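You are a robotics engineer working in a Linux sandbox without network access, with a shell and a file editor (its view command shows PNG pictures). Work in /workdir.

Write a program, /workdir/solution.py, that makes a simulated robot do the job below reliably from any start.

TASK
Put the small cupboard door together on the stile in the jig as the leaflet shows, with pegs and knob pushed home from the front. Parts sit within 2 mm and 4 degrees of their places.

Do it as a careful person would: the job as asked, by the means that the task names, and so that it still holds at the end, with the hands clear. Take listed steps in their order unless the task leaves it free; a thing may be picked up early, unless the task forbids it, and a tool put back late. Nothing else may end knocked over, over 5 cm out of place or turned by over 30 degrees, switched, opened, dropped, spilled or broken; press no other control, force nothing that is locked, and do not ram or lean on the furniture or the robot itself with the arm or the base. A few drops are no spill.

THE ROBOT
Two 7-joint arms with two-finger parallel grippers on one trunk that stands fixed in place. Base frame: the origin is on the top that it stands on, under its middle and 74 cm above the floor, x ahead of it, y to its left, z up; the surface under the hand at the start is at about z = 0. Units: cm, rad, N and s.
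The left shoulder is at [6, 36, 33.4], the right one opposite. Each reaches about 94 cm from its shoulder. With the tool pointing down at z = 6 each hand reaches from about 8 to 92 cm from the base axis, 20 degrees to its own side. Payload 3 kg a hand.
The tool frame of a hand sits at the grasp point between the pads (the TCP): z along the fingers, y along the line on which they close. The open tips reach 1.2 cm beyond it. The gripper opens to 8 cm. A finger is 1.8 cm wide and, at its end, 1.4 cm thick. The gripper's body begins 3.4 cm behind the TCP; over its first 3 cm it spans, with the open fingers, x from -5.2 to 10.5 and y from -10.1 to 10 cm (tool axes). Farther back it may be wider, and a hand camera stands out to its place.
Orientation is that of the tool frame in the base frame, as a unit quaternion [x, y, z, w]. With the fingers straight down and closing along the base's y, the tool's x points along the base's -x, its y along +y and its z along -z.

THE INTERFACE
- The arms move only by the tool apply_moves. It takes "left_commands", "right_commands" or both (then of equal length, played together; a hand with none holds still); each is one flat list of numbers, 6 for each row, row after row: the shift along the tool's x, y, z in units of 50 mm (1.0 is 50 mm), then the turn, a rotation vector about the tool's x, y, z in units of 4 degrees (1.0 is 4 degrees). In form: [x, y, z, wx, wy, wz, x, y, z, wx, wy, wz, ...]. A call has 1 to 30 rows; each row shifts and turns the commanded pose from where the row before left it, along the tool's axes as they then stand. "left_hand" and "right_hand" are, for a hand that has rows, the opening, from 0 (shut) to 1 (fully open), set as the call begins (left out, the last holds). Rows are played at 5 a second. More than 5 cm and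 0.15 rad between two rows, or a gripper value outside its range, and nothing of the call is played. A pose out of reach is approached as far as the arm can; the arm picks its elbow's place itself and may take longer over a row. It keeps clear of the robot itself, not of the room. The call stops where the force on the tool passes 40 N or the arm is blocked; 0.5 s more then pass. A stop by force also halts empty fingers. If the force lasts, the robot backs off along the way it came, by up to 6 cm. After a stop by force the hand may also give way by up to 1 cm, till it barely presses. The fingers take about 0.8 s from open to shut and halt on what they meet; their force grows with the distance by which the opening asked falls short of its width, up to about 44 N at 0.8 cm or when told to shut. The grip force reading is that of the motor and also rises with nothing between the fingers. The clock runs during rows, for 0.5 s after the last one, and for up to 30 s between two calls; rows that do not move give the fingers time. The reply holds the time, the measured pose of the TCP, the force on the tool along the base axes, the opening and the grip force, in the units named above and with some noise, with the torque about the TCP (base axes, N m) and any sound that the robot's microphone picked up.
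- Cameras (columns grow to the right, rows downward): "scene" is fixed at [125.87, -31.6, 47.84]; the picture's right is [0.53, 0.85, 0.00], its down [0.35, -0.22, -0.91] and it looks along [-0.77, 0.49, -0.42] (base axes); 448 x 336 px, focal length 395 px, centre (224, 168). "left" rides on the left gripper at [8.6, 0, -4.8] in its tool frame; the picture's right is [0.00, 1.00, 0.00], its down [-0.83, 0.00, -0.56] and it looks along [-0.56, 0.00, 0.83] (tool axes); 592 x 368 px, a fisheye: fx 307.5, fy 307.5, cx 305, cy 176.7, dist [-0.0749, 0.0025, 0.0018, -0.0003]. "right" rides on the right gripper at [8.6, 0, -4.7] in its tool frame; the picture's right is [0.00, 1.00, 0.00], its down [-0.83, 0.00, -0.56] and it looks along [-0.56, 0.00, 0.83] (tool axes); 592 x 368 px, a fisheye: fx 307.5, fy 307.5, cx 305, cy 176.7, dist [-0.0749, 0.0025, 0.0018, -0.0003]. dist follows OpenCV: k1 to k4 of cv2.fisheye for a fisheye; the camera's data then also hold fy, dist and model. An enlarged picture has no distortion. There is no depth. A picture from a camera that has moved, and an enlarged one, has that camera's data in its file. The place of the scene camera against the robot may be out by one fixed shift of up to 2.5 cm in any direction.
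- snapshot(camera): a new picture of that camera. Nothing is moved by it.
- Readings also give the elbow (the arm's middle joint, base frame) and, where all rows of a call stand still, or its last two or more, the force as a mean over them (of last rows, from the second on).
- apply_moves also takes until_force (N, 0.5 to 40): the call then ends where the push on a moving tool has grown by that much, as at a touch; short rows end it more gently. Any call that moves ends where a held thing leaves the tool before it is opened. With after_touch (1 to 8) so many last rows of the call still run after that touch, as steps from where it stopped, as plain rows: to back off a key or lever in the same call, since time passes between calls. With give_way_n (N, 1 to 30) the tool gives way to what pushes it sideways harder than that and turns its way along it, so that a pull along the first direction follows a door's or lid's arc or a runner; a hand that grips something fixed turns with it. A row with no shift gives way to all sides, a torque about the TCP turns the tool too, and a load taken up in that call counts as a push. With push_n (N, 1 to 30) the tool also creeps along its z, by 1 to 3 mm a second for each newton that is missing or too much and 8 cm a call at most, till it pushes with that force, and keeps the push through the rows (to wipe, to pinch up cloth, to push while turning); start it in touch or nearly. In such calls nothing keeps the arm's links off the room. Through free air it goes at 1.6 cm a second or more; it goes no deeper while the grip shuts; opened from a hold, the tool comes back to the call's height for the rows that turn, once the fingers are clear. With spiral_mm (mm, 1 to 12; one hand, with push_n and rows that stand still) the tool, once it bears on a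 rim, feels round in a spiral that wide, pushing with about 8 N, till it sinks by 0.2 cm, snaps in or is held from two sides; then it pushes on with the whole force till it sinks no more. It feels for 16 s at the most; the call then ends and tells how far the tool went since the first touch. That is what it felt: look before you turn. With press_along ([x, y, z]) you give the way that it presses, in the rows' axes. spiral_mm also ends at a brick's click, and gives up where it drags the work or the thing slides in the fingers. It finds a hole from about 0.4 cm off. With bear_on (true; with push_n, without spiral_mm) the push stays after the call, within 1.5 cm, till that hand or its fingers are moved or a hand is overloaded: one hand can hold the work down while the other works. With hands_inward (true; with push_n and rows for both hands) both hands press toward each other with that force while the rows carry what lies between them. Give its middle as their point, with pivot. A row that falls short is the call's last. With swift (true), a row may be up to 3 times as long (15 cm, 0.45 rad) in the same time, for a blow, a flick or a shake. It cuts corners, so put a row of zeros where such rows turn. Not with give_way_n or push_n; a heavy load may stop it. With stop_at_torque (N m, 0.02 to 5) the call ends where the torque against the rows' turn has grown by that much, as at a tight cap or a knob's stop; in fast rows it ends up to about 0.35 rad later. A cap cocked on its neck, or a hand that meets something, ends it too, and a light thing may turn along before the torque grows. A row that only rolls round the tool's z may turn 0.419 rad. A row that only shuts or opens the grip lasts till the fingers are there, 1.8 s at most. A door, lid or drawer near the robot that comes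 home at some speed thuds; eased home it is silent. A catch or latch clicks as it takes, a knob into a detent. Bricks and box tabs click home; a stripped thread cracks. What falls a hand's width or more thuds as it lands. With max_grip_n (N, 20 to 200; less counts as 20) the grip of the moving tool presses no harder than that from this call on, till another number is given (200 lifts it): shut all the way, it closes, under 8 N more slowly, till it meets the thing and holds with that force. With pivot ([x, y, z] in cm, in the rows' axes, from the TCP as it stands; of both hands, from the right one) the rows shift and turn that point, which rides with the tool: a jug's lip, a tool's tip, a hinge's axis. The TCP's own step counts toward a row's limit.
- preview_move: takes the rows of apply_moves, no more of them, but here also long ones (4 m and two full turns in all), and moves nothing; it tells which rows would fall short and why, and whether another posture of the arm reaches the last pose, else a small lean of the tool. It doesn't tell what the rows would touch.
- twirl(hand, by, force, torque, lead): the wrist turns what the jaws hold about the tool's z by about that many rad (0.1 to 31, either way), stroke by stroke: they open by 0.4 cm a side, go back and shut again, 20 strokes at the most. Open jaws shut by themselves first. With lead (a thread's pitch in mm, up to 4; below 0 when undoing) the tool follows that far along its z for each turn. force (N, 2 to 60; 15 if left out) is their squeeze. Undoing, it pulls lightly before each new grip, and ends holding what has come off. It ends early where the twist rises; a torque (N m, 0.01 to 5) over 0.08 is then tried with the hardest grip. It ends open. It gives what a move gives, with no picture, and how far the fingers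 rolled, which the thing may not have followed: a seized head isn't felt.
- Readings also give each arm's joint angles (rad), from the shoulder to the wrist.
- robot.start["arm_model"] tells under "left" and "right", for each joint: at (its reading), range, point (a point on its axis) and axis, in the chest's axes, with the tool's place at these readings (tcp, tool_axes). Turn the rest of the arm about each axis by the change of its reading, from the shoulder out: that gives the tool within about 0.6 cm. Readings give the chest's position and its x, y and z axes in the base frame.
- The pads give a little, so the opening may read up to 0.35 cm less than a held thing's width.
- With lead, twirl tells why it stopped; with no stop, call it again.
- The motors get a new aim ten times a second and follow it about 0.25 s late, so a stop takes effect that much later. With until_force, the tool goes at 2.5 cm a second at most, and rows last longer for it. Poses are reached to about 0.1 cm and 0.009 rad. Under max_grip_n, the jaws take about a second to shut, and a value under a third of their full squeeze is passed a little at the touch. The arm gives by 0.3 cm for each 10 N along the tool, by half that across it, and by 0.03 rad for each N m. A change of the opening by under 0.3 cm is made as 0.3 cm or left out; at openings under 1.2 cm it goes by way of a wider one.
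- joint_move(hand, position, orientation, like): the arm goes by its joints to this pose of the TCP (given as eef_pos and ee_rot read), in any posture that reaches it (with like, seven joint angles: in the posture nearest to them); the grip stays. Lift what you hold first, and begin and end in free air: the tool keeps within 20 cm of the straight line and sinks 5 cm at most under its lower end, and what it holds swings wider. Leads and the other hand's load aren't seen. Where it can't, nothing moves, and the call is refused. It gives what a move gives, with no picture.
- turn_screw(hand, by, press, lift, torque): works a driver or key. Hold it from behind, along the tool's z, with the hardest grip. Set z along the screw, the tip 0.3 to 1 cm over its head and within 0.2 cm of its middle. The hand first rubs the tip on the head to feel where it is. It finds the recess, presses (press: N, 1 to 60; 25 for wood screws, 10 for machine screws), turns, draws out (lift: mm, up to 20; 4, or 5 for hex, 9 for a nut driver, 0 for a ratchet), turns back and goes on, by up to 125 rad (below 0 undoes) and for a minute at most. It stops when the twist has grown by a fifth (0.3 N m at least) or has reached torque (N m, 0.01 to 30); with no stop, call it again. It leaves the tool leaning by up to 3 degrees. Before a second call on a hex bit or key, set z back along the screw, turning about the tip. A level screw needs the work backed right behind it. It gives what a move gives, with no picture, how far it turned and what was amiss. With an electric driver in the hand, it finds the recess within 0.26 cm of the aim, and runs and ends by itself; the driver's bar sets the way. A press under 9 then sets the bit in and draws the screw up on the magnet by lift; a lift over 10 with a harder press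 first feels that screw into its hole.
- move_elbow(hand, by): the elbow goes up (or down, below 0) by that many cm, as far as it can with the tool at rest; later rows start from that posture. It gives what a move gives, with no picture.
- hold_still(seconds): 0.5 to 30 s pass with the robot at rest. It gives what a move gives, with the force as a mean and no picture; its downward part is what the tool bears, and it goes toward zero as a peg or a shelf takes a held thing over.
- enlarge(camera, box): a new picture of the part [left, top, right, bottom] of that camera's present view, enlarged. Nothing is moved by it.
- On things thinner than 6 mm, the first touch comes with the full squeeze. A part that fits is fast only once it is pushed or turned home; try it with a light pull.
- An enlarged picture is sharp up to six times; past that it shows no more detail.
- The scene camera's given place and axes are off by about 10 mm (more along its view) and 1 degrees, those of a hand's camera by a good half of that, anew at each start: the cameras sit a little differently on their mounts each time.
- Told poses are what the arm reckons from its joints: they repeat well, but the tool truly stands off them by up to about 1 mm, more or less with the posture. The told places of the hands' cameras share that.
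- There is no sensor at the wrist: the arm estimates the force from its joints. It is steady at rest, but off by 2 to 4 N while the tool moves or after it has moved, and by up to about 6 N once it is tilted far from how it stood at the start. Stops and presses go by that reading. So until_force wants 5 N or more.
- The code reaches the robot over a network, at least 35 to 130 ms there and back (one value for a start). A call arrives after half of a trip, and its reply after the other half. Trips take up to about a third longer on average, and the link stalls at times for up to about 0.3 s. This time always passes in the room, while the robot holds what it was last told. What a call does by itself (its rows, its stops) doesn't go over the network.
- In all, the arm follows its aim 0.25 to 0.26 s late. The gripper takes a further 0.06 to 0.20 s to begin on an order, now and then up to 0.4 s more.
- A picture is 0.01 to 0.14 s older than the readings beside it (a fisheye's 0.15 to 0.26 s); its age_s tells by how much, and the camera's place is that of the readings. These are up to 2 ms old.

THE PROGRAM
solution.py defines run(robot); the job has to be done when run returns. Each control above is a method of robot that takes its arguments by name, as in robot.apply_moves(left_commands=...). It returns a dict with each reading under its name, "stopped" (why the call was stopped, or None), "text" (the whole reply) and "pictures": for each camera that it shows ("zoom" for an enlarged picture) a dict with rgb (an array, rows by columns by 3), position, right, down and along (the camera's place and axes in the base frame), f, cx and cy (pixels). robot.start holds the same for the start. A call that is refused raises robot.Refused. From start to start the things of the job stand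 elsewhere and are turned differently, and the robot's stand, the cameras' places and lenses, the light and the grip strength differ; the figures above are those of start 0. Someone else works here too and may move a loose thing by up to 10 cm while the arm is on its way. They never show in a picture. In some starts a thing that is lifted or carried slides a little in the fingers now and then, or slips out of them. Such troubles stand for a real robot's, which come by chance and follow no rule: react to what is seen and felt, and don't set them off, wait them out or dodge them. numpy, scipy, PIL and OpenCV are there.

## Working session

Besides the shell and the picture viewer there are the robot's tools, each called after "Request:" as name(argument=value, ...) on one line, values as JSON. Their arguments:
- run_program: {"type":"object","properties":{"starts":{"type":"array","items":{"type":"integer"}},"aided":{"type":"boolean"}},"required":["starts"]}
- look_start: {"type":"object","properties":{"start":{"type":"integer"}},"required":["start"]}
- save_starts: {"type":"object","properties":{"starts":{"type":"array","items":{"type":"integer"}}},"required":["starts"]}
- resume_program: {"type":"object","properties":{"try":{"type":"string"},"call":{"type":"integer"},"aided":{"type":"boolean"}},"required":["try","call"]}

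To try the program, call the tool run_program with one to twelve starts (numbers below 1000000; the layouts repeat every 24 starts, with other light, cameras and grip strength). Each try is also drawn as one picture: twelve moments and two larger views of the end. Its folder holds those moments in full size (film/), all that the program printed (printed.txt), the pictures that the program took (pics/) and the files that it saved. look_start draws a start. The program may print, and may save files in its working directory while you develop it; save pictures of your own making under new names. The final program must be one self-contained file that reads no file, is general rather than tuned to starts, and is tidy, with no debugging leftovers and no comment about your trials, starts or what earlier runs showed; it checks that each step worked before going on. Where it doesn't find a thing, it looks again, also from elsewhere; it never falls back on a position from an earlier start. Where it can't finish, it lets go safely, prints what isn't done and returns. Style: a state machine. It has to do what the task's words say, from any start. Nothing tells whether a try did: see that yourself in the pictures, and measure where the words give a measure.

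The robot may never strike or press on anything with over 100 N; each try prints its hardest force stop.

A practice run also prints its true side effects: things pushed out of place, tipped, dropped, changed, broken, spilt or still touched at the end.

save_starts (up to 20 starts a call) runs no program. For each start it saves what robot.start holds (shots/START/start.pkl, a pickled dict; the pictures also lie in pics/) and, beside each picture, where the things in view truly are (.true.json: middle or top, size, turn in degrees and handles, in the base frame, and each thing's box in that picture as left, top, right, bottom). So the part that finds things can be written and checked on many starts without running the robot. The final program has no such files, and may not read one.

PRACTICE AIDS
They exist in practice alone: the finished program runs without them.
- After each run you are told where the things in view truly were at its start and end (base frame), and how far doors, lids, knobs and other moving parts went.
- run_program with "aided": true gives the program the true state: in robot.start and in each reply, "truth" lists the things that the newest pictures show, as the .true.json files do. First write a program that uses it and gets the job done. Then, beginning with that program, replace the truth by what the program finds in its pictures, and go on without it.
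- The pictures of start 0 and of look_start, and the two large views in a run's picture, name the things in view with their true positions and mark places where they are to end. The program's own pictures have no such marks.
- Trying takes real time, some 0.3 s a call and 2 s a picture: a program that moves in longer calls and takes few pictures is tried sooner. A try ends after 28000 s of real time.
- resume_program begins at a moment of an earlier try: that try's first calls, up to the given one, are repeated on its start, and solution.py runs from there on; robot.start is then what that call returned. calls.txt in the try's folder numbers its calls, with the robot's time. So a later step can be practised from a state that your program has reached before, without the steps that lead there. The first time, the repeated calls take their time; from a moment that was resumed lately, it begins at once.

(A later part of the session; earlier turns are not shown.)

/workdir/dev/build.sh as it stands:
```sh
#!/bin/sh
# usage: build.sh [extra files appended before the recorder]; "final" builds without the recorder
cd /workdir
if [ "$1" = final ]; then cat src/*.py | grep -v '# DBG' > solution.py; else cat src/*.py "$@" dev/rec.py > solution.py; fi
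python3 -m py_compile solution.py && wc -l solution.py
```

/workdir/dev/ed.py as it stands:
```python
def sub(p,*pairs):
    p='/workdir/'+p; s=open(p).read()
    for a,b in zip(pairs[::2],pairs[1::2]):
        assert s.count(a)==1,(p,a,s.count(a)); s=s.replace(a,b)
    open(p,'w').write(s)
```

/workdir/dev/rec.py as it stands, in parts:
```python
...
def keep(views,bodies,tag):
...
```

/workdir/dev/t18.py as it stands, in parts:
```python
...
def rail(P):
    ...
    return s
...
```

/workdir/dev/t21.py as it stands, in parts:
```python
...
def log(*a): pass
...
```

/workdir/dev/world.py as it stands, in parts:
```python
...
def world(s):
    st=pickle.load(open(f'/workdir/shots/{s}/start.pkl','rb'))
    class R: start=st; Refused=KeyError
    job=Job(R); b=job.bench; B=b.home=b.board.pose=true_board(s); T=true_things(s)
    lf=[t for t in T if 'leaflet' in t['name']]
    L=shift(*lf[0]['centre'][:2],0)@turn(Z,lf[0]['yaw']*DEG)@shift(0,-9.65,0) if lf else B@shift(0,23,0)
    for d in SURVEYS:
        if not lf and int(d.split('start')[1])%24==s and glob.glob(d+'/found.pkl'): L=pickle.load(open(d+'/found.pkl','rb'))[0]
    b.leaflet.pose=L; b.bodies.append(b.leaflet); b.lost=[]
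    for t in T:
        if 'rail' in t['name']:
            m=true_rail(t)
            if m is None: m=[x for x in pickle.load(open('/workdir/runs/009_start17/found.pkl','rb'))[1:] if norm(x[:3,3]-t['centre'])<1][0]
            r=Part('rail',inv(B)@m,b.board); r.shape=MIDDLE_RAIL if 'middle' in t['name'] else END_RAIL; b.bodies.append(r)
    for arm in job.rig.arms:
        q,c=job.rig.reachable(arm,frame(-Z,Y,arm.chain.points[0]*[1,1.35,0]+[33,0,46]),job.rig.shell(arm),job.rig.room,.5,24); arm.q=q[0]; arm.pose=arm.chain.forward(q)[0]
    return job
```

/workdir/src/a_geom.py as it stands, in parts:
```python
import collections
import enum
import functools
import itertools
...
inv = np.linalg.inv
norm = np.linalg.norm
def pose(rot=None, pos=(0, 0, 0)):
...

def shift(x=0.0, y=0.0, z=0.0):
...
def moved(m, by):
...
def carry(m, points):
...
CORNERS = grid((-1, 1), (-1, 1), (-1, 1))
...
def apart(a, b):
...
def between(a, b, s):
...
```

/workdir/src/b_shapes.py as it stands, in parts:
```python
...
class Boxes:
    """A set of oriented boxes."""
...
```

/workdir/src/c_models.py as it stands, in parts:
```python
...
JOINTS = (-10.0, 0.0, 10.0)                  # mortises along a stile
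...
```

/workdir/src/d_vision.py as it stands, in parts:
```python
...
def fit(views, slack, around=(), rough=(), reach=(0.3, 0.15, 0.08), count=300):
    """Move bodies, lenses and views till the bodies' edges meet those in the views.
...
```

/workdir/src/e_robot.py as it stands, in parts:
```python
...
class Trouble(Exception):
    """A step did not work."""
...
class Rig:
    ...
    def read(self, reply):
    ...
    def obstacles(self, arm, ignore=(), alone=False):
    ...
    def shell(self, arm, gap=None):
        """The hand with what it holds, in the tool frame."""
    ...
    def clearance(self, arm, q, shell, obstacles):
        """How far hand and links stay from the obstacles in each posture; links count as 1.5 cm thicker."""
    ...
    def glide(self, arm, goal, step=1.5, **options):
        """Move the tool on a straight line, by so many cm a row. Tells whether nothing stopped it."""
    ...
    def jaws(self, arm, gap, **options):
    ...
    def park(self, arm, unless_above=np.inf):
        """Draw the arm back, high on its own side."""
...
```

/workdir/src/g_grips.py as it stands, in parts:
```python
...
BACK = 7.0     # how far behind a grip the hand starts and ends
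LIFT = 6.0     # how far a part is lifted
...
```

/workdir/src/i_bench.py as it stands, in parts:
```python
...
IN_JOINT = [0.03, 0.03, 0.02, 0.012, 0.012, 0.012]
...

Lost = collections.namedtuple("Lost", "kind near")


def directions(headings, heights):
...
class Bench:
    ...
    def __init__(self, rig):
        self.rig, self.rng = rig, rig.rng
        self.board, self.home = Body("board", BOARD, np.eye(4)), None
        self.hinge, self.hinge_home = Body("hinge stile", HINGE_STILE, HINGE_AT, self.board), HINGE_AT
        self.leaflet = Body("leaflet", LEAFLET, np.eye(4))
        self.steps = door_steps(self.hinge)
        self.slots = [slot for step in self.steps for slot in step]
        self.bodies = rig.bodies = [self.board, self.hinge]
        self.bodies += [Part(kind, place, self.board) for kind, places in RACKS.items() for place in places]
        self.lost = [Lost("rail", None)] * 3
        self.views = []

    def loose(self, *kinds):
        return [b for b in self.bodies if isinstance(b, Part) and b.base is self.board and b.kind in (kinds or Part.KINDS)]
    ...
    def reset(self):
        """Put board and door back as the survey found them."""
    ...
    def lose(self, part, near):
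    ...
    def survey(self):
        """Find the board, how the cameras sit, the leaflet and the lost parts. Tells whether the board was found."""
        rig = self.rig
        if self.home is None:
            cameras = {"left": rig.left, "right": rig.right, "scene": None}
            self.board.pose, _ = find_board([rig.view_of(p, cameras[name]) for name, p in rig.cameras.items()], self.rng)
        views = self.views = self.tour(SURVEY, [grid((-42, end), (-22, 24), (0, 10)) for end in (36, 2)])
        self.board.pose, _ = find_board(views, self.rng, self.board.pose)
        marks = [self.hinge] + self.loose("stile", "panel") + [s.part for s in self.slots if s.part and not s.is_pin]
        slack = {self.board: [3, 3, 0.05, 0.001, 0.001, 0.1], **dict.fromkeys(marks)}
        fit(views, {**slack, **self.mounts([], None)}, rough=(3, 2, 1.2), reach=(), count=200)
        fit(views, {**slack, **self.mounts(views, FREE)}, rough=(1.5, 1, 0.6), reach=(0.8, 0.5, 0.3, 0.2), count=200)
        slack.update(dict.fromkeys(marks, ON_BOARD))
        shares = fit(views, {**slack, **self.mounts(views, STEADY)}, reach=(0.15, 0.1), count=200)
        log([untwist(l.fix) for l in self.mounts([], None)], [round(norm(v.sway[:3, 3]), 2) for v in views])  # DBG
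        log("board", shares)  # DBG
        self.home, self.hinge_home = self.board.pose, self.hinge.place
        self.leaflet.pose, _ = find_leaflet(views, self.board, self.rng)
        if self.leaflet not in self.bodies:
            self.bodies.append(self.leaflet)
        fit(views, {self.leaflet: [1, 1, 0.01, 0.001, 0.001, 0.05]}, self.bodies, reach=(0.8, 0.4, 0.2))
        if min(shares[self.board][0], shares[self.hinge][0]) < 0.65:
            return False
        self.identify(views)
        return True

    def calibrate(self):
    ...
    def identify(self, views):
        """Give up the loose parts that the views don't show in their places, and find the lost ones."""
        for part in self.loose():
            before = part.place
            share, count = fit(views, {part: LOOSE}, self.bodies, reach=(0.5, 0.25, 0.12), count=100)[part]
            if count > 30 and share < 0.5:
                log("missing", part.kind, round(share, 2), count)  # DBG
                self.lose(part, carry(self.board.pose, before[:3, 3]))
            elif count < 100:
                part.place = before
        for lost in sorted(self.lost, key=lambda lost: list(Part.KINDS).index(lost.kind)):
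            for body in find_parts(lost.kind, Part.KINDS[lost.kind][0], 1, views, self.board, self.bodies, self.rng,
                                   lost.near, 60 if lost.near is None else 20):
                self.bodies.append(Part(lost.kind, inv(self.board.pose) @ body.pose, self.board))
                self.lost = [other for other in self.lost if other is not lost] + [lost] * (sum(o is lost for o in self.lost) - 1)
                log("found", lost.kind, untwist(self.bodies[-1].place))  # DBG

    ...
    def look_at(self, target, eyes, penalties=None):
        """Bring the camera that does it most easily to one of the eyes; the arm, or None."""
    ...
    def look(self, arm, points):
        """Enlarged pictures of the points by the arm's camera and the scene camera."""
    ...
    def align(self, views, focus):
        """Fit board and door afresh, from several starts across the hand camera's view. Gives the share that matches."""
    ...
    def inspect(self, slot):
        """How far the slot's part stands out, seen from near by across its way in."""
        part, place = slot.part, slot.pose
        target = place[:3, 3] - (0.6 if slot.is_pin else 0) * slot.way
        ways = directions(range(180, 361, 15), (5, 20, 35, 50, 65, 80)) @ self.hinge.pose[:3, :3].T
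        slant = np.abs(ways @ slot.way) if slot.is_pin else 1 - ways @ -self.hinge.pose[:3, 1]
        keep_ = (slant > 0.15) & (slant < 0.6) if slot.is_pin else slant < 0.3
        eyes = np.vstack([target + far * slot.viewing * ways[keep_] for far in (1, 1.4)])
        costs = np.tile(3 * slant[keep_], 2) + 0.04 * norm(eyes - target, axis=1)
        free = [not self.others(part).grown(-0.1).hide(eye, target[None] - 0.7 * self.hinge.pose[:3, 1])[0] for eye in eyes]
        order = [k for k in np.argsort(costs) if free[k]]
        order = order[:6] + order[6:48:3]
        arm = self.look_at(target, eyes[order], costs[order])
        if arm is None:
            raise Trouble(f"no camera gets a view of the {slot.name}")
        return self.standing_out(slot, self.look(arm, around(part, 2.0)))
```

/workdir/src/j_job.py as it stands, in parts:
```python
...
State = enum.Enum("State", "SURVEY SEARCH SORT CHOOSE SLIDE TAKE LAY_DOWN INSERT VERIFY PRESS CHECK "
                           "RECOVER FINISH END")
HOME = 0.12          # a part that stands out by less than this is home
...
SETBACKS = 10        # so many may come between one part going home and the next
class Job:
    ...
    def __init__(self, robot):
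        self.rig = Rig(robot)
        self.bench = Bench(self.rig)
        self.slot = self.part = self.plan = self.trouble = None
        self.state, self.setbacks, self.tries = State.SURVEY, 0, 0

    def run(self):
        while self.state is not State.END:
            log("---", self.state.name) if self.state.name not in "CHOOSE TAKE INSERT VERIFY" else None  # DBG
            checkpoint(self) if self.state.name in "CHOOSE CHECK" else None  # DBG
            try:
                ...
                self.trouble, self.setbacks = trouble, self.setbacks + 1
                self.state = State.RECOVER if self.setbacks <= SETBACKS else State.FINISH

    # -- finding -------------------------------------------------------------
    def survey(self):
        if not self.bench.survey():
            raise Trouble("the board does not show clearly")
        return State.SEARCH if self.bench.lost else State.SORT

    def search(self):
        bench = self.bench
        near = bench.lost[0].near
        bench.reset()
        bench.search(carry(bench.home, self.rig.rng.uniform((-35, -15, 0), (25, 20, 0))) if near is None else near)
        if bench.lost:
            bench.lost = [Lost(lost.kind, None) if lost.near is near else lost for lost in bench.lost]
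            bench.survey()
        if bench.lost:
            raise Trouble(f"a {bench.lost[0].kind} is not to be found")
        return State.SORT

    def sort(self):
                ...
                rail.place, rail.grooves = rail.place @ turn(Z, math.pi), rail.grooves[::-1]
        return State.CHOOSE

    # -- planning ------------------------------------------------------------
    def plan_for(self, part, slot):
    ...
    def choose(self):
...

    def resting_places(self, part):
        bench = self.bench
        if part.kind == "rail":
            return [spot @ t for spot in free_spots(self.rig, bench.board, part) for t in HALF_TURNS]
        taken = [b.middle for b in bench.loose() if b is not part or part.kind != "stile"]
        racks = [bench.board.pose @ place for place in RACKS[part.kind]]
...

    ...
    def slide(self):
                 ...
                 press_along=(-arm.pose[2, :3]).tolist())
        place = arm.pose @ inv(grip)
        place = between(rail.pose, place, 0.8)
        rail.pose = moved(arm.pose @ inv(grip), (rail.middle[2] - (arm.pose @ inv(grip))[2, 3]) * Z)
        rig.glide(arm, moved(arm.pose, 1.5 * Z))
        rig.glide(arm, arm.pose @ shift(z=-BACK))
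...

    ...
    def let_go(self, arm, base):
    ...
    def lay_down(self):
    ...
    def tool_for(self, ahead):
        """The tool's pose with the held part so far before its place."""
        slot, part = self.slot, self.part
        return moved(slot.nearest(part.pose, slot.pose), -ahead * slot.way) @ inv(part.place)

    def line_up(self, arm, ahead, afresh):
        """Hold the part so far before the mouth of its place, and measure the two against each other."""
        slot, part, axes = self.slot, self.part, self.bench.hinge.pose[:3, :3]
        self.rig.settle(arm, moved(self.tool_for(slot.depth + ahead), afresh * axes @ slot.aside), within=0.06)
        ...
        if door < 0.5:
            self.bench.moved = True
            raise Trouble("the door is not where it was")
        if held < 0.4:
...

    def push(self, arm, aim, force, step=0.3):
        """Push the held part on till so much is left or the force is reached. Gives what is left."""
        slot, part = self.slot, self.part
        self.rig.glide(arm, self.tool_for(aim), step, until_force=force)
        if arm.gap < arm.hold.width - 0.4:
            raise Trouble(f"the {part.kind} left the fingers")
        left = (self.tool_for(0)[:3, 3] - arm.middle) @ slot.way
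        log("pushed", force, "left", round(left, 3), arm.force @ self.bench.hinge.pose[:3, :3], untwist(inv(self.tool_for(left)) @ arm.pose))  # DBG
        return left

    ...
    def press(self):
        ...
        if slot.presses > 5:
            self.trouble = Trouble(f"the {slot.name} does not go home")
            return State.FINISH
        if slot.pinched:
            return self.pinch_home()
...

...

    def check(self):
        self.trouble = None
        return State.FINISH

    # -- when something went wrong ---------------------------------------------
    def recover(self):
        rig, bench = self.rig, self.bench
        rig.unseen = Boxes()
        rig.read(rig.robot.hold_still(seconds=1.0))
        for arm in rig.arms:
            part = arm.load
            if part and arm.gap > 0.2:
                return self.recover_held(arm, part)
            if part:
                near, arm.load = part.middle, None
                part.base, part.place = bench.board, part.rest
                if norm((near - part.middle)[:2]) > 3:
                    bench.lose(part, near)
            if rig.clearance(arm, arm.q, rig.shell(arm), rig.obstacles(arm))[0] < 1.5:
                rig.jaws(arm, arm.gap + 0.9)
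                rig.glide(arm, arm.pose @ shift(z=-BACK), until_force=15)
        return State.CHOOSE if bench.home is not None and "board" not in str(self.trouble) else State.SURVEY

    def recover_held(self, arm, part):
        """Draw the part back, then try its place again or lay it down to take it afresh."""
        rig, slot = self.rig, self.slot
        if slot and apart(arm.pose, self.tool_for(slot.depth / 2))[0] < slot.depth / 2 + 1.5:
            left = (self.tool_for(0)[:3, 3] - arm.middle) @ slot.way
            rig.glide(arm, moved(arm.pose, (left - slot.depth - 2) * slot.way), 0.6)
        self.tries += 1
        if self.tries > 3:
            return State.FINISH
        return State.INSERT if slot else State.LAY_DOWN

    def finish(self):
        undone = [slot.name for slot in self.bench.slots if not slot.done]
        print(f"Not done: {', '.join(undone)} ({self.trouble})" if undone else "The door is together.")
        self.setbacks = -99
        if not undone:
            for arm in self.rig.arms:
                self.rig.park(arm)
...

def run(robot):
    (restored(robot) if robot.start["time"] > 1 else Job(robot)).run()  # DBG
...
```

```bash
cd /workdir; export OMP_NUM_THREADS=1; python3 - <<'E'
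exec(open('dev/ed.py').read())
s=open('src/j_job.py').read()
i=s.index('    def check(self):'); j=s.index('def run(robot):')
s=s[:i]+'''    def check(self):
        """Look over the whole door once more; a part that does not show in its place is looked at closely."""
        self.checks += 1
        doubtful = self.bench.review() if self.checks < 3 else []
        for slot in doubtful:
            slot.done = False
        return State.CHOOSE if doubtful else State.FINISH

    # -- when something went wrong ---------------------------------------------
    def recover(self):
        """Find out what the hands hold, and draw them back."""
        rig, bench, slot = self.rig, self.bench, self.slot
        rig.unseen = Boxes()
        rig.read(rig.robot.hold_still(seconds=1.0))
        for arm in rig.arms:
            part = arm.load
            if part and arm.gap < 0.3:
                near, arm.load = part.middle, None
                part.base, part.place = bench.board, part.rest
                if norm((near - part.middle)[:2]) > 3:
                    bench.lose(part, near)
            if arm.load:
                self.tries += 1
                if slot and apart(arm.pose, self.tool_for(slot.depth / 2))[0] < slot.depth / 2 + 1.5:
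                    rig.glide(arm, moved(arm.pose, (self.left_to_go(arm) - slot.depth - 2) * slot.way), 0.6)
                elif rig.clearance(arm, arm.q, rig.shell(arm), rig.obstacles(arm))[0] < 1.5:
                    rig.glide(arm, moved(arm.pose, LIFT * Z), until_force=15)
            elif rig.clearance(arm, arm.q, rig.shell(arm), rig.obstacles(arm))[0] < 1.5:
                rig.jaws(arm, max(arm.gap + 0.9, arm.hold.width + 0.9 if part else 0))
                rig.glide(arm, arm.pose @ shift(z=-BACK), until_force=15)
        return State.CHOOSE

    def give_up(self):
        """Put down what a hand still holds."""
        rig, part, self.slot = self.rig, self.part, None
        for arm in rig.arms:
            if arm.load:
                with contextlib.suppress(Trouble, rig.robot.Refused):
                    self.plan = choose(rig, part, self.resting_places(part), -LIFT * Z)
                    if self.plan:
                        self.lay_down()
            if arm.load:
                rig.glide(arm, moved(arm.pose, -arm.middle[2] * Z), 0.5, until_force=6)
                self.let_go(arm, self.bench.board)
        return State.FINISH

    def finish(self):
        for arm in self.rig.arms:
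            with contextlib.suppress(Trouble, self.rig.robot.Refused):
                self.rig.park(arm)
        undone = [slot.name for slot in self.bench.slots if not slot.done]
        print(f"Not done: {', '.join(undone)} ({self.trouble})" if undone else "The door is together.")
        return State.END


'''+s[j:]
open('src/j_job.py','w').write(s)
sub('src/a_geom.py','import collections\n','import collections\nimport contextlib\n')
sub('src/j_job.py',
'"RECOVER FINISH END")','"RECOVER GIVE_UP FINISH END")',
'self.state, self.setbacks, self.tries = State.SURVEY, 0, 0','self.state, self.setbacks, self.tries, self.checks = State.SURVEY, 0, 0, 0',
'''                self.state = State.RECOVER if self.setbacks <= SETBACKS else State.FINISH
''','''                self.state = (State.FINISH if self.state is State.GIVE_UP
                              else State.RECOVER if self.setbacks <= SETBACKS else State.GIVE_UP)
''',
'''        bench = self.bench
        bench.reset()
        self.tries = 0
        if bench.lost:
''','''        bench = self.bench
        if not bench.found:
            return State.SURVEY
        bench.reset()
        if any(arm.load for arm in self.rig.arms):
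            return self.carry_on()
        self.tries = 0
        if bench.lost:
''',
'''        return State.SEARCH if bench.lost else State.SORT
''' if False else '''        return State.SEARCH if self.bench.lost else State.SORT
''','''        return State.CHOOSE
''',
'''            raise Trouble(f"a {bench.lost[0].kind} is not to be found")
        return State.SORT
''','''            raise Trouble(f"a {bench.lost[0].kind} is not to be found")
        return State.CHOOSE
''',
'''    def resting_places(self, part):
        bench = self.bench
''','''    def carry_on(self):
        """With a part in the hand: try its place again, or lay it down to take it afresh."""
        self.plan = self.plan_for(self.part, self.slot) if self.slot and self.tries < 4 else None
        if self.plan:
            return State.INSERT
        self.slot, self.plan = None, choose(self.rig, self.part, self.resting_places(self.part), -LIFT * Z)
        if not self.plan:
            raise Trouble(f"no place to lay the {self.part.kind} down")
        return State.LAY_DOWN

    def resting_places(self, part):
        bench = self.bench
''',
'''        taken = [b.middle for b in bench.loose() if b is not part or part.kind != "stile"]''',
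'''        taken = [b.middle for b in bench.loose() if b is not part or part.kind != "stile"]''',
'''        place = arm.pose @ inv(grip)
        place = between(rail.pose, place, 0.8)
        rail.pose = moved(arm.pose @ inv(grip), (rail.middle[2] - (arm.pose @ inv(grip))[2, 3]) * Z)
''','''        reached = arm.pose @ inv(grip)
        rail.pose = moved(reached, (rail.middle[2] - reached[2, 3]) * Z)
''',
'''            self.bench.moved = True
''','''            self.bench.found = self.tries < 2
''',
'''    def push(self, arm, aim, force, step=0.3):''','''    def left_to_go(self, arm):
        return (self.tool_for(0)[:3, 3] - arm.middle) @ self.slot.way

    def push(self, arm, aim, force, step=0.3):''',
'''        slot, part = self.slot, self.part
        self.rig.glide(arm, self.tool_for(aim), step, until_force=force)
        if arm.gap < arm.hold.width - 0.4:
            raise Trouble(f"the {part.kind} left the fingers")
        left = (self.tool_for(0)[:3, 3] - arm.middle) @ slot.way
''','''        self.rig.glide(arm, self.tool_for(aim), step, until_force=force)
        if arm.gap < arm.hold.width - 0.4:
            raise Trouble(f"the {self.part.kind} left the fingers")
        left = self.left_to_go(arm)
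''',
'''            self.trouble = Trouble(f"the {slot.name} does not go home")
            return State.FINISH
''','''            self.trouble = Trouble(f"the {slot.name} does not go home")
            return State.GIVE_UP
''')
sub('src/i_bench.py',
'''        self.views = []

    def loose''','''        self.views, self.found = [], False

    def loose''',
'''        if min(shares[self.board][0], shares[self.hinge][0]) < 0.65:
            return False
        self.identify(views)
        return True
''','''        self.found = min(shares[self.board][0], shares[self.hinge][0]) > 0.65
        if self.found:
            self.identify(views)
        return self.found
''',
'''        self.lost = [Lost("rail", None)] * 3''','''        self.lost = [Lost("rail", None) for _ in JOINTS]''',
'''Lost = collections.namedtuple("Lost", "kind near")
''','''
class Lost:
    """A part that has to be looked for, near a point or anywhere."""

    def __init__(self, kind, near):
        self.kind, self.near = kind, near
''',
'''                self.lost = [other for other in self.lost if other is not lost] + [lost] * (sum(o is lost for o in self.lost) - 1)
''','''                self.lost.remove(lost)
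''',
'''        keep_ = (slant > 0.15) & (slant < 0.6) if slot.is_pin else slant < 0.3
        eyes = np.vstack([target + far * slot.viewing * ways[keep_] for far in (1, 1.4)])
        costs = np.tile(3 * slant[keep_], 2)''','''        good = (slant > 0.15) & (slant < 0.6) if slot.is_pin else slant < 0.3
        eyes = np.vstack([target + far * slot.viewing * ways[good] for far in (1, 1.4)])
        costs = np.tile(3 * slant[good], 2)''')
sub('src/j_job.py','''            bench.lost = [Lost(lost.kind, None) if lost.near is near else lost for lost in bench.lost]
''','''            bench.lost[0].near = None
''')
open('src/i_bench.py','a').write('''
    def review(self):
        """The slots whose parts do not show in their places in a picture of the whole door."""
        middle = self.hinge.pose @ shift(z=6.1)
        ways = directions(range(240, 301, 15), (35, 45, 55)) @ self.hinge.pose[:3, :3].T
        arm = self.look_at(middle[:3, 3], middle[:3, 3] + 28 * ways, 2 * np.abs(ways @ middle[:3, 0]))
        if arm is None:
            raise Trouble("no camera gets a view of the door")
        views = self.look(arm, carry(middle, CORNERS * [14, 4, 9]))
        self.align(views, middle)
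        shares = fit(views[:1], {slot.part: IN_JOINT for slot in self.slots}, self.bodies, reach=(0.12, 0.08))
        log("review", shares)  # DBG
        keep(views, self.bodies, "review")  # DBG
        return [slot for slot in self.slots if shares[slot.part][0] < 0.4]
''')
E
dev/build.sh; python3 dev/t21.py 19 2>&1 | tail -3
```

```text
2414 solution.py
    elif job.slot is None: out.append(f'lay{"" if p.hold.sure else "?"}{p.cost:.0f}'); part.pose=p.target
                                                  ^^^^^^
AttributeError: 'NoneType' object has no attribute 'hold'
```

```bash
cd /workdir; export OMP_NUM_THREADS=1; sed -i 's/b.lost=\[\]/b.lost=[]; b.found=True/' dev/world.py; python3 dev/t21.py 19 2>&1 | tail -3
```

```text
19 midR3 endL4 endR2 panR0 panR0 knoL0 pegL1 pegL1 pegL1 pegL1 knoR1 20
```

Request:
run_program(starts=[19,23,3,5,7,12], aided=true)

```text
start 19: the program ran to its end; ended at 937 s after 671 calls; force stops 0; side effects: none; picture: runs/018_start19/film.png
truly, at the start (base frame, cm): knob stile middle [54.8, 8.1, 3.0], turned 135.0 degrees; end rail middle [63.8, -12.0, 2.4], turned -52.0 degrees; middle rail middle [76.9, -14.6, 2.4], turned -16.0 degrees; end rail middle [62.1, -26.8, 2.4], turned 149.0 degrees; cherry door panel middle [26.5, 15.2, 6.5], turned 135.0 degrees; cherry door panel middle [21.2, 9.9, 6.5], turned 135.0 degrees; walnut peg middle [41.8, 21.3, 3.2], turned 135.0 degrees; walnut peg middle [38.6, 24.5, 3.2], turned 135.0 degrees; walnut peg middle [35.5, 27.7, 3.2], turned 135.0 degrees; walnut peg middle [32.3, 30.9, 3.2], turned 135.0 degrees; walnut door knob middle [32.7, 21.4, 3.2], turned 135.0 degrees; hinge stile middle [43.5, -3.2, 6.0], turned 135.0 degrees; door board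 middle [47.0, 0.4, 3.6], turned 135.0 degrees
truly, at the end (base frame, cm): knob stile middle [43.2, -3.5, 18.2], turned 135.0 degrees; end rail middle [36.1, 3.6, 12.1], turned -45.0 degrees; middle rail middle [43.2, -3.5, 12.1], turned -45.0 degrees; end rail middle [50.3, -10.5, 12.1], turned 135.0 degrees; cherry door panel middle [46.8, -6.9, 12.1], turned 135.0 degrees; cherry door panel middle [39.7, 0.0, 12.1], turned 135.0 degrees; walnut peg middle [36.6, 4.1, 6.3], turned 136.0 degrees; walnut peg middle [50.8, -9.9, 6.3], turned 136.0 degrees; walnut peg middle [50.8, -10.0, 17.9], turned 135.0 degrees; walnut peg middle [36.6, 4.1, 17.9], turned 134.0 degrees; walnut door knob middle [44.1, -2.6, 17.9], turned 137.0 degrees
Not done: panel, panel (the panel does not go home)
real 1298 cpu 144

start 23: the program ran to its end; ended at 984 s after 674 calls; force stops 0; side effects: none; picture: runs/018_start23/film.png
truly, at the start (base frame, cm): knob stile middle [54.8, 15.2, 3.0], turned 135.0 degrees; end rail middle [71.4, 1.6, 2.4], turned -118.0 degrees; middle rail middle [64.9, -16.4, 2.4], turned -147.0 degrees; end rail middle [57.3, -2.6, 2.4], turned -14.0 degrees; cherry door panel middle [26.5, 22.3, 6.5], turned 135.0 degrees; cherry door panel middle [21.2, 17.0, 6.5], turned 135.0 degrees; walnut peg middle [41.8, 28.4, 3.2], turned 135.0 degrees; walnut peg middle [38.7, 31.6, 3.2], turned 135.0 degrees; walnut peg middle [35.5, 34.7, 3.2], turned 135.0 degrees; walnut peg middle [32.3, 37.9, 3.2], turned 135.0 degrees; walnut door knob middle [32.7, 28.5, 3.2], turned 135.0 degrees; hinge stile middle [43.5, 3.9, 6.0], turned 135.0 degrees; door board middle [47.0, 7.4, 3.6], turned 135.0 degrees
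truly, at the end (base frame, cm): knob stile middle [43.4, 3.8, 18.2], turned 135.0 degrees; end rail middle [36.3, 10.8, 12.1], turned -45.0 degrees; middle rail middle [43.4, 3.7, 12.1], turned 135.0 degrees; end rail middle [50.5, -3.3, 12.1], turned 135.0 degrees; cherry door panel middle [39.8, 7.3, 12.1], turned 135.0 degrees; cherry door panel middle [46.9, 0.2, 12.1], turned 135.0 degrees; walnut peg middle [50.9, -2.8, 6.3], turned 136.0 degrees; walnut peg middle [51.0, -2.7, 17.9], turned 136.0 degrees; walnut peg middle [36.8, 11.3, 6.3], turned 136.0 degrees; walnut peg middle [36.8, 11.3, 17.9], turned 135.0 degrees; walnut door knob middle [44.3, 4.7, 17.8], turned 136.0 degrees
Not done: panel, panel (the panel does not go home)
real 1332 cpu 137

start 3: the program ran to its end; ended at 907 s after 629 calls; force stops 0; side effects: none; picture: runs/018_start3/film.png
truly, at the start (base frame, cm): knob stile middle [54.8, 15.2, 3.0], turned 135.0 degrees; end rail middle [41.2, -6.3, 2.4], turned -133.0 degrees; middle rail middle [64.3, -13.6, 8.3], turned 11.0 degrees; end rail middle [70.0, -12.0, 2.4], turned -35.0 degrees; cherry door panel middle [26.5, 22.3, 6.5], turned 135.0 degrees; cherry door panel middle [21.2, 17.0, 6.5], turned 135.0 degrees; walnut peg middle [41.8, 28.4, 3.2], turned 135.0 degrees; walnut peg middle [38.6, 31.6, 3.2], turned 135.0 degrees; walnut peg middle [35.5, 34.8, 3.2], turned 135.0 degrees; walnut peg middle [32.3, 37.9, 3.2], turned 135.0 degrees; walnut door knob middle [32.7, 28.5, 3.2], turned 135.0 degrees; hinge stile middle [43.5, 3.9, 6.0], turned 135.0 degrees; door board middle [47.0, 7.4, 3.6], turned 135.0 degrees
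truly, at the end (base frame, cm): knob stile middle [43.6, 3.8, 18.2], turned 135.0 degrees; end rail middle [50.6, -3.2, 12.1], turned 135.0 degrees; middle rail middle [43.6, 3.9, 12.1], turned -45.0 degrees; end rail middle [36.5, 10.9, 12.1], turned -45.0 degrees; cherry door panel middle [40.0, 7.4, 12.1], turned 135.0 degrees; cherry door panel middle [47.1, 0.3, 12.1], turned 135.0 degrees; walnut peg middle [51.1, -2.7, 6.3], turned 135.0 degrees; walnut peg middle [51.1, -2.7, 17.9], turned 134.0 degrees; walnut peg middle [37.0, 11.4, 6.3], turned 133.0 degrees; walnut peg middle [37.0, 11.4, 17.9], turned 132.0 degrees; walnut door knob middle [51.1, 6.1, 2.2], turned 23.0 degrees
Not done: knob (no hand can get at the knob)
real 1309 cpu 146

start 5: the program ran to its end; ended at 1703 s after 1082 calls; force stops 0; side effects: none; picture: runs/018_start5/film.png
truly, at the start (base frame, cm): knob stile middle [54.8, 8.1, 3.0], turned 135.0 degrees; end rail middle [40.2, -10.5, 2.4], turned 8.0 degrees; middle rail middle [64.7, -16.0, 5.0], turned -36.0 degrees; end rail middle [47.2, -20.6, 2.4], turned -153.0 degrees; cherry door panel middle [26.5, 15.2, 6.5], turned 135.0 degrees; cherry door panel middle [21.2, 9.9, 6.5], turned 135.0 degrees; walnut peg middle [41.8, 21.3, 3.2], turned 135.0 degrees; walnut peg middle [38.6, 24.5, 3.2], turned 135.0 degrees; walnut peg middle [35.5, 27.7, 3.2], turned 135.0 degrees; walnut peg middle [32.3, 30.9, 3.2], turned 135.0 degrees; walnut door knob middle [32.7, 21.4, 3.2], turned 135.0 degrees; hinge stile middle [43.5, -3.2, 6.0], turned 135.0 degrees; door board middle [47.0, 0.4, 3.6], turned 135.0 degrees
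truly, at the end (base frame, cm): knob stile middle [43.6, -3.2, 18.2], turned 135.0 degrees; end rail middle [36.5, 3.9, 12.1], turned -45.0 degrees; middle rail middle [43.5, -3.2, 12.1], turned 135.0 degrees; end rail middle [50.6, -10.2, 12.1], turned 135.0 degrees; cherry door panel middle [47.0, -6.7, 12.1], turned 135.0 degrees; cherry door panel middle [40.0, 0.4, 12.1], turned 135.0 degrees; walnut peg middle [51.1, -9.8, 6.3], turned 136.0 degrees; walnut peg middle [51.2, -9.7, 17.9], turned 136.0 degrees; walnut peg middle [37.0, 4.3, 6.3], turned 136.0 degrees; walnut peg middle [37.0, 4.4, 17.9], turned 136.0 degrees; walnut door knob middle [45.1, -1.7, 17.7], turned 141.0 degrees; cupboard door leaflet middle [29.3, -30.1, 13.3], turned 129.0 degrees
Not done: knob (a knob is not to be found)
real 2054 cpu 299

start 7: the program ran to its end; ended at 488 s after 296 calls; force stops 0; side effects: none; picture: runs/018_start7/film.png
truly, at the start (base frame, cm): knob stile middle [54.8, 8.1, 3.0], turned 135.0 degrees; end rail middle [67.9, -12.5, 8.3], turned 15.0 degrees; middle rail middle [70.4, -18.3, 2.4], turned 140.0 degrees; end rail middle [63.2, -6.1, 2.4], turned 49.0 degrees; cherry door panel middle [26.5, 15.2, 6.5], turned 135.0 degrees; cherry door panel middle [21.2, 9.9, 6.5], turned 135.0 degrees; walnut peg middle [41.8, 21.3, 3.2], turned 135.0 degrees; walnut peg middle [38.6, 24.5, 3.2], turned 135.0 degrees; walnut peg middle [35.5, 27.7, 3.2], turned 135.0 degrees; walnut peg middle [32.3, 30.9, 3.2], turned 135.0 degrees; walnut door knob middle [32.7, 21.4, 3.2], turned 135.0 degrees; hinge stile middle [43.5, -3.2, 6.0], turned 135.0 degrees; door board middle [47.0, 0.3, 3.6], turned 135.0 degrees; cupboard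 door leaflet middle [27.3, -22.1, 13.3], turned 134.0 degrees
truly, at the end (base frame, cm): knob stile middle [47.0, 6.1, 3.0], turned 136.0 degrees; end rail middle [50.6, -10.3, 12.1], turned 135.0 degrees; middle rail middle [43.5, -3.2, 12.1], turned 135.0 degrees; end rail middle [36.4, 3.8, 12.1], turned -46.0 degrees; cherry door panel middle [40.0, 0.3, 12.1], turned 135.0 degrees; cherry door panel middle [47.1, -6.8, 12.1], turned 135.0 degrees; walnut peg middle [41.8, 21.3, 3.2], turned 136.0 degrees; walnut peg middle [38.6, 24.5, 3.2], turned 136.0 degrees; walnut peg middle [35.4, 27.7, 3.2], turned 136.0 degrees; walnut peg middle [32.3, 30.9, 3.2], turned 136.0 degrees; walnut door knob middle [32.7, 21.4, 3.2], turned 135.0 degrees
Not done: knob stile, peg, peg, peg, peg, knob (no hand can get at the stile)
real 598 cpu 84

start 12: the program ran to its end; ended at 934 s after 619 calls; force stops 0; side effects: none; picture: runs/018_start12/film.png
truly, at the start (base frame, cm): knob stile middle [54.8, 15.2, 3.0], turned 135.0 degrees; end rail middle [70.2, 3.5, 2.4], turned 95.0 degrees; middle rail middle [72.8, -2.3, 5.0], turned 151.0 degrees; end rail middle [55.9, -20.6, 2.4], turned 79.0 degrees; cherry door panel middle [26.5, 22.3, 6.5], turned 135.0 degrees; cherry door panel middle [21.2, 17.0, 6.5], turned 135.0 degrees; walnut peg middle [41.8, 28.4, 3.2], turned 135.0 degrees; walnut peg middle [38.6, 31.6, 3.2], turned 135.0 degrees; walnut peg middle [35.5, 34.8, 3.2], turned 135.0 degrees; walnut peg middle [32.3, 37.9, 3.2], turned 135.0 degrees; walnut door knob middle [32.7, 28.5, 3.2], turned 135.0 degrees; hinge stile middle [43.5, 3.9, 6.0], turned 135.0 degrees; door board middle [47.0, 7.4, 3.6], turned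 135.0 degrees; cupboard door leaflet middle [24.7, -24.8, 13.3], turned 126.0 degrees
truly, at the end (base frame, cm): knob stile middle [43.5, 3.9, 18.2], turned 135.0 degrees; end rail middle [36.4, 11.0, 12.1], turned -45.0 degrees; middle rail middle [43.5, 3.9, 12.1], turned -45.0 degrees; end rail middle [50.6, -3.1, 12.1], turned 135.0 degrees; cherry door panel middle [47.0, 0.4, 12.1], turned 135.0 degrees; cherry door panel middle [39.9, 7.5, 12.1], turned 135.0 degrees; walnut peg middle [51.1, -2.7, 17.9], turned 134.0 degrees; walnut peg middle [51.1, -2.6, 6.3], turned 136.0 degrees; walnut peg middle [37.0, 11.5, 6.3], turned 136.0 degrees; walnut peg middle [36.9, 11.5, 17.9], turned 134.0 degrees; walnut door knob middle [44.4, 4.9, 17.8], turned 134.0 degrees
Not done: panel, panel (the panel does not go home)
real 1300 cpu 139
```

```bash
cd /workdir; grep -v "align\|seek\|groove\|found" runs/018_start23/log.txt | cut -c1-190
```

```text
[0 t0] --- SURVEY
[32 t50] [-0.081  0.237  0.249 -0.002  0.002  0.007] [-0.379 -0.288 -0.678  0.01   0.01   0.002] [ 0.919  1.839  1.186 -0.001  0.003  0.018] 0.06 0.05 0.03 0.08 0.07 0.05 0.05 0.05 0.0 0.0
[32 t50] board board:0.87/1964 hinge:0.92/1820 stile:0.96/1644 panel:0.83/298 panel:0.81/290
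[32 t50] --- SORT
[55 t106] lead 2.0
[55 t106] ===== middle rail right 1.7 True x [ 0.    -0.709 -0.706] z [ 0.     0.706 -0.709] at [-0.015  4.308 14.127]
[66 t133] shut 3.16 3.2 [1.7 0.  1.2]
[73 t144] measure rail 0.93 door 0.96 hand [-0.053 -0.008  0.032 -0.008  0.007 -0.013] 
[76 t146] measure rail 0.95 door 0.95 hand [-0.073 -0.014  0.02  -0.009  0.005 -0.013] [-0.05   0.013 -0.001]
[81 t151] pushed 10 left 2.401 [0.909 0.778 1.905] [ 0.075  0.05  -0.076 -0.002 -0.001 -0.001]
[81 t151] !!! trouble in INSERT the rail does not go in
[81 t151] --- RECOVER
[89 t158] measure rail 0.95 door 0.97 hand [-0.03   0.005  0.054 -0.008  0.008 -0.013] 
[95 t162] measure rail 0.96 door 0.96 hand [-0.011 -0.004  0.028 -0.007  0.005 -0.013] [-0.012 -0.015  0.018]
[100 t171] pushed 10 left -0.018 [ 1.626  0.779 -0.501] [-0.003 -0.005  0.003  0.    -0.008 -0.003]
[106 t177] out middle rail -0.016 0.81 0.8 0.67 0.65 0.64 0.55 0.52 0.46
[106 t177] ===== end rail left 3.3 True x [ 0.    -0.261 -0.965] z [ 0.     0.965 -0.261] at [ 9.985  4.309 14.13 ]
[117 t202] shut 3.14 3.2 [-0.8  0.   1.5]
[126 t211] measure rail 0.95 door 0.92 hand [-0.097 -0.042  0.201  0.007  0.014 -0.005] 
[132 t216] measure rail 0.92 door 0.92 hand [-0.076 -0.044  0.2    0.007  0.013 -0.005] [-0.006 -0.01   0.012]
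[137 t223] pushed 10 left 0.003 [ 0.492  1.485 -0.209] [ 0.007  0.02  -0.027  0.     0.002  0.004]
[143 t229] out end rail -0.004 0.9 0.82 0.69 0.64 0.57 0.54 0.5 0.44
[143 t229] ===== end rail left 2.8 True x [ 0.    -0.502 -0.865] z [ 0.     0.865 -0.502] at [-10.015   4.308  14.124]
[155 t249] shut 3.14 3.2 [-1.5  1.  -0.5]
[165 t262] measure rail 0.89 door 0.93 hand [-0.249 -0.021  0.18  -0.003  0.006 -0.004] 
[168 t264] measure rail 0.91 door 0.88 hand [-0.187 -0.089  0.196  0.002  0.005  0.   ] [ 0.017 -0.029 -0.022]
[173 t272] pushed 10 left 0.032 [ 0.637 -0.491 -0.902] [ 0.014 -0.023 -0.025  0.002  0.001 -0.   ]
[179 t278] out end rail 0.007 0.88 0.83 0.64 0.57 0.56 0.49 0.49 0.44
[179 t278] ===== panel right 0.4 True x [-1. -0. -0.] z [ 0.    -0.002 -1.   ] at [-5.015  5.01  15.124]
[194 t301] shut 1.24 1.3 [-0.6 -0.1 -0.7]
[202 t311] measure panel 0.92 door 0.86 hand [ 0.199 -0.065 -0.142  0.011 -0.014  0.011] 
[206 t315] measure panel 0.84 door 0.89 hand [ 0.16  -0.065 -0.13   0.012 -0.012  0.012] [-0.025 -0.052 -0.018]
[211 t321] pushed 10 left 9.888 [ 0.567 -0.14  -0.399] [ 0.004  0.032  0.    -0.     0.001 -0.001]
[217 t333] pushed 10 left -0.031 [-0.075 -0.216  1.199] [-0.159  0.004 -0.002 -0.005 -0.002  0.   ]
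[223 t341] out panel -0.017 0.86 0.59 0.8 0.54 0.37 0.27 0.19 0.18
[223 t341] ===== panel right 0.3 True x [-1. -0. -0.] z [ 0.    -0.002 -1.   ] at [ 4.985  5.011 15.127]
[235 t358] shut 1.24 1.3 [-0.3 -0.3 -0.3]
[245 t369] measure panel 0.83 door 0.84 hand [ 0.067 -0.042 -0.023 -0.004  0.003  0.005] 
[249 t373] measure panel 0.87 door 0.85 hand [ 0.085 -0.046 -0.035 -0.001  0.001  0.007] [ 0.1   -0.176  0.018]
[254 t380] pushed 10 left 10.004 [0.069 0.212 0.3  ] [ 0.056 -0.039 -0.     0.003 -0.001  0.002]
[259 t385] pushed 10 left 9.414 [-0.775 -1.062 -0.303] [-0.017 -0.107  0.     0.007 -0.002 -0.007]
[259 t385] !!! trouble in INSERT the panel does not go in
[259 t385] --- RECOVER
[265 t391] measure panel 0.89 door 0.84 hand [ 0.151 -0.098 -0.091 -0.002  0.007  0.009] 
[269 t395] measure panel 0.88 door 0.88 hand [ 0.157 -0.078 -0.111 -0.002  0.005  0.011] [ 0.013  0.012 -0.001]
[274 t401] pushed 10 left 9.972 [ 0.286 -0.563 -0.9  ] [-0.025 -0.033  0.     0.002 -0.001 -0.002]
[280 t413] pushed 10 left -0.038 [-0.78   1.059  0.3  ] [-0.049 -0.045  0.     0.005 -0.004  0.002]
[286 t421] out panel -0.003 0.76 0.58 0.68 0.51 0.3 0.11 0.22 0.17
[286 t421] ===== knob stile left 0.4 True x [1. 0. 0.] z [ 0.    -0.002 -1.   ] at [-0.016  5.018 18.626]
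[298 t440] shut 1.98 2.0 [-1.7  1.6  0.4]
[306 t448] measure stile 0.92 door 0.82 hand [ 0.062 -0.027  0.017  0.007 -0.008 -0.002] 
[309 t452] measure stile 0.89 door 0.9 hand [-0.006 -0.026  0.031  0.007 -0.006 -0.003] [ 0.025  0.027 -0.009]
[314 t459] pushed 10 left 0.029 [ 2.191 -0.217  1.201] [-0.056  0.027 -0.    -0.004  0.006  0.002]
[320 t467] out knob stile 0.038 0.78 0.82 0.15 0.21 0.17 0.18 0.13 0.23
[320 t467] ===== peg left 0.9 True x [ 0.    -0.767 -0.641] z [ 0.     0.641 -0.767] at [-10.012   2.232   6.519]
[332 t485] shut 1.16 1.3 [ 0.6  0.1 -1.8]
[341 t495] measure peg 0.8 door 0.95 hand [-0.171 -0.066  0.006 -0.015  0.019 -0.02 ] 
[345 t498] measure peg 0.73 door 0.91 hand [-0.154 -0.063  0.021 -0.015  0.02  -0.02 ] [0.001 0.029 0.009]
[348 t503] pushed 10 left -0.07 [ 1.267 -8.398 -2.227] [ 0.009  0.043  0.009 -0.004  0.008 -0.005]
[349 t505] pushed 20 left -0.176 [ -0.921 -17.044  -2.244] [-0.031  0.024 -0.036 -0.005  0.002 -0.006]
[356 t515] out peg 0.018 0.68 0.49 0.32 0.22 0.1 0.16 0.24 0.08
[356 t515] ===== peg left 1.3 True x [ 0.    -0.767 -0.641] z [ 0.     0.641 -0.767] at [9.988 2.232 6.525]
[365 t532] shut 1.16 1.3 [ 0.1  0.3 -0.7]
[372 t539] measure peg 0.81 door 0.8 hand [-0.075 -0.054  0.016 -0.011 -0.006 -0.009] 
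[376 t543] measure peg 0.89 door 0.72 hand [-0.112 -0.08  -0.009 -0.001 -0.    -0.011] [0.068 0.013 0.039]
[381 t550] pushed 10 left -0.028 [ 1.042 -8.037 -3.094] [-0.018 -0.045 -0.021  0.     0.006  0.   ]
[382 t552] pushed 20 left -0.325 [  2.158 -15.631  -1.883] [-0.046 -0.02  -0.055 -0.     0.002 -0.   ]
[389 t561] out peg 0.017 0.69 0.56 0.29 0.24 0.21 0.23 0.16 0.08
[389 t561] ===== peg left 0.9 True x [ 0.149 -0.82  -0.552] z [ 0.212  0.572 -0.792] at [-10.098   2.291  18.234]
[403 t581] shut 1.16 1.3 [-1.7  0.8 -1. ]
[409 t588] measure peg 0.93 door 0.88 hand [-0.086 -0.071 -0.046  0.01  -0.02   0.013] 
[415 t594] measure peg 0.92 door 0.85 hand [-0.026 -0.071 -0.052  0.01  -0.023  0.013] [ 0.011 -0.032 -0.008]
[420 t600] pushed 7 left 1.057 [ 2.202 -2.748 -0.805] [-0.058 -0.008 -0.088 -0.001  0.003 -0.001]
[420 t600] !!! trouble in INSERT the peg does not go in
[420 t600] --- RECOVER
[426 t605] measure peg 0.96 door 0.89 hand [-0.092 -0.085 -0.043  0.009 -0.019  0.011] 
[430 t609] measure peg 0.92 door 0.94 hand [-0.039 -0.062 -0.053  0.009 -0.025  0.011] [-0.     0.005 -0.028]
[435 t616] pushed 7 left 0.854 [ 0.846 -0.839 -2.304] [-0.    -0.058 -0.002  0.001  0.002  0.002]
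[437 t619] --- PRESS
[442 t624] out peg 0.914 0.21 0.26 0.27 0.47 0.44 0.26 0.23 0.21
[447 t638] pinched left 3.16 3.2 [ 1.415  0.279 -0.1  ]
[453 t644] out peg 0.012 0.65 0.42 0.36 0.18 0.23 0.17 0.21 0.16
[453 t644] ===== peg left 0.9 True x [ 0.322 -0.767 -0.555] z [ 0.383  0.641 -0.665] at [ 9.889  2.256 18.1  ]
[465 t661] shut 1.16 1.3 [ 0.6 -2.1  0.2]
[473 t670] measure peg 0.78 door 0.87 hand [ 0.059 -0.113 -0.169 -0.002  0.001 -0.018] 
[477 t674] measure peg 0.76 door 0.8 hand [ 0.06  -0.104 -0.168 -0.003  0.002 -0.018] [0.018 0.058 0.005]
[482 t681] pushed 7 left 0.12 [ 3.379 -1.71  -1.422] [-0.02  -0.026 -0.023 -0.    -0.002 -0.   ]
[484 t685] --- PRESS
[491 t695] out peg 0.248 0.46 0.7 0.42 0.23 0.13 0.23 0.19 0.16
[498 t709] pinched right 3.16 3.2 [0.564 0.28  0.703]
[504 t715] out peg 0.008 0.66 0.62 0.37 0.19 0.23 0.28 0.18 0.24
[504 t715] ===== knob left 1.4 True x [ 0.    -0.82  -0.572] z [ 0.     0.572 -0.82 ] at [-0.016  1.791 18.249]
[511 t728] --- SEARCH
[536 t769] ===== knob left 1.5 True x [ 0.13  -0.867 -0.481] z [ 0.224  0.498 -0.837] at [-0.13   1.838 18.356]
[546 t785] shut 2.06 2.2 [-0.9  1.5  0.3]
[555 t794] measure knob 0.54 door 0.87 hand [-0.026 -0.082 -0.069  0.002  0.022 -0.002] 
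[558 t798] measure knob 0.51 door 0.91 hand [-0.034 -0.062 -0.079  0.     0.027 -0.001] [-0.013  0.007 -0.034]
[563 t805] pushed 7 left 0.145 [ 0.273 -1.839 -1.201] [ 0.003 -0.088  0.005 -0.     0.002 -0.   ]
[565 t808] --- PRESS
[572 t818] out knob 0.293 0.22 0.71 0.72 0.13 0.16 0.12 0.14 0.17
[581 t835] pinched right 4.36 4.4 [-1.549  1.139 -1.202]
[587 t841] out knob 0.048 0.81 0.8 0.15 0.23 0.17 0.2 0.19 0.2
[587 t841] --- CHECK
[591 t847] review rail:0.89/101 rail:0.76/142 rail:0.90/134 panel:0.00/0 panel:0.00/0 stile:0.95/300 peg:0.86/36 peg:0.78/36 peg:0.69/51 peg:0.65/51 knob:0.47/115
[595 t853] out panel 0.488 0.0 0.0 0.97 0.59 0.49 0.09 0.03 0.01
[595 t853] --- PRESS
[600 t860] out panel 0.455 0.0 0.0 0.7 0.2 0.43 0.03 0.1 0.03
[602 t865] !!! trouble in PRESS the hand met something on its way to the panel
[602 t865] --- RECOVER
[610 t877] out panel 0.5 0.0 0.0 0.98 0.49 0.35 0.07 0.0 0.02
[610 t877] --- PRESS
[615 t884] out panel 0.47 0.0 0.0 0.7 0.27 0.27 0.17 0.07 0.03
[617 t889] !!! trouble in PRESS the hand met something on its way to the panel
[617 t889] --- RECOVER
[625 t901] out panel 0.502 0.0 0.0 0.98 0.55 0.33 0.09 0.01 0.01
[625 t901] --- PRESS
[630 t908] out panel 0.472 0.0 0.0 0.67 0.5 0.43 0.2 0.07 0.03
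[634 t916] !!! trouble in PRESS the hand met something on its way to the panel
[634 t916] --- RECOVER
[642 t927] out panel 0.499 0.0 0.0 0.98 0.48 0.26 0.02 0.01 0.02
[642 t927] --- PRESS
[647 t934] out panel 0.462 0.0 0.0 0.7 0.2 0.37 0.07 0.07 0.03
[649 t940] !!! trouble in PRESS the hand met something on its way to the panel
[649 t940] --- RECOVER
[657 t952] out panel 0.5 0.0 0.0 0.98 0.52 0.22 0.1 0.02 0.01
[657 t952] --- PRESS
[662 t959] out panel 0.465 0.0 0.0 0.67 0.2 0.2 0.07 0.07 0.03
[664 t965] !!! trouble in PRESS the hand met something on its way to the panel
[664 t965] --- RECOVER
[672 t977] out panel 0.502 0.0 0.0 0.98 0.52 0.33 0.08 0.02 0.02
[672 t977] --- PRESS
[672 t977] --- GIVE_UP
[672 t977] --- FINISH
```

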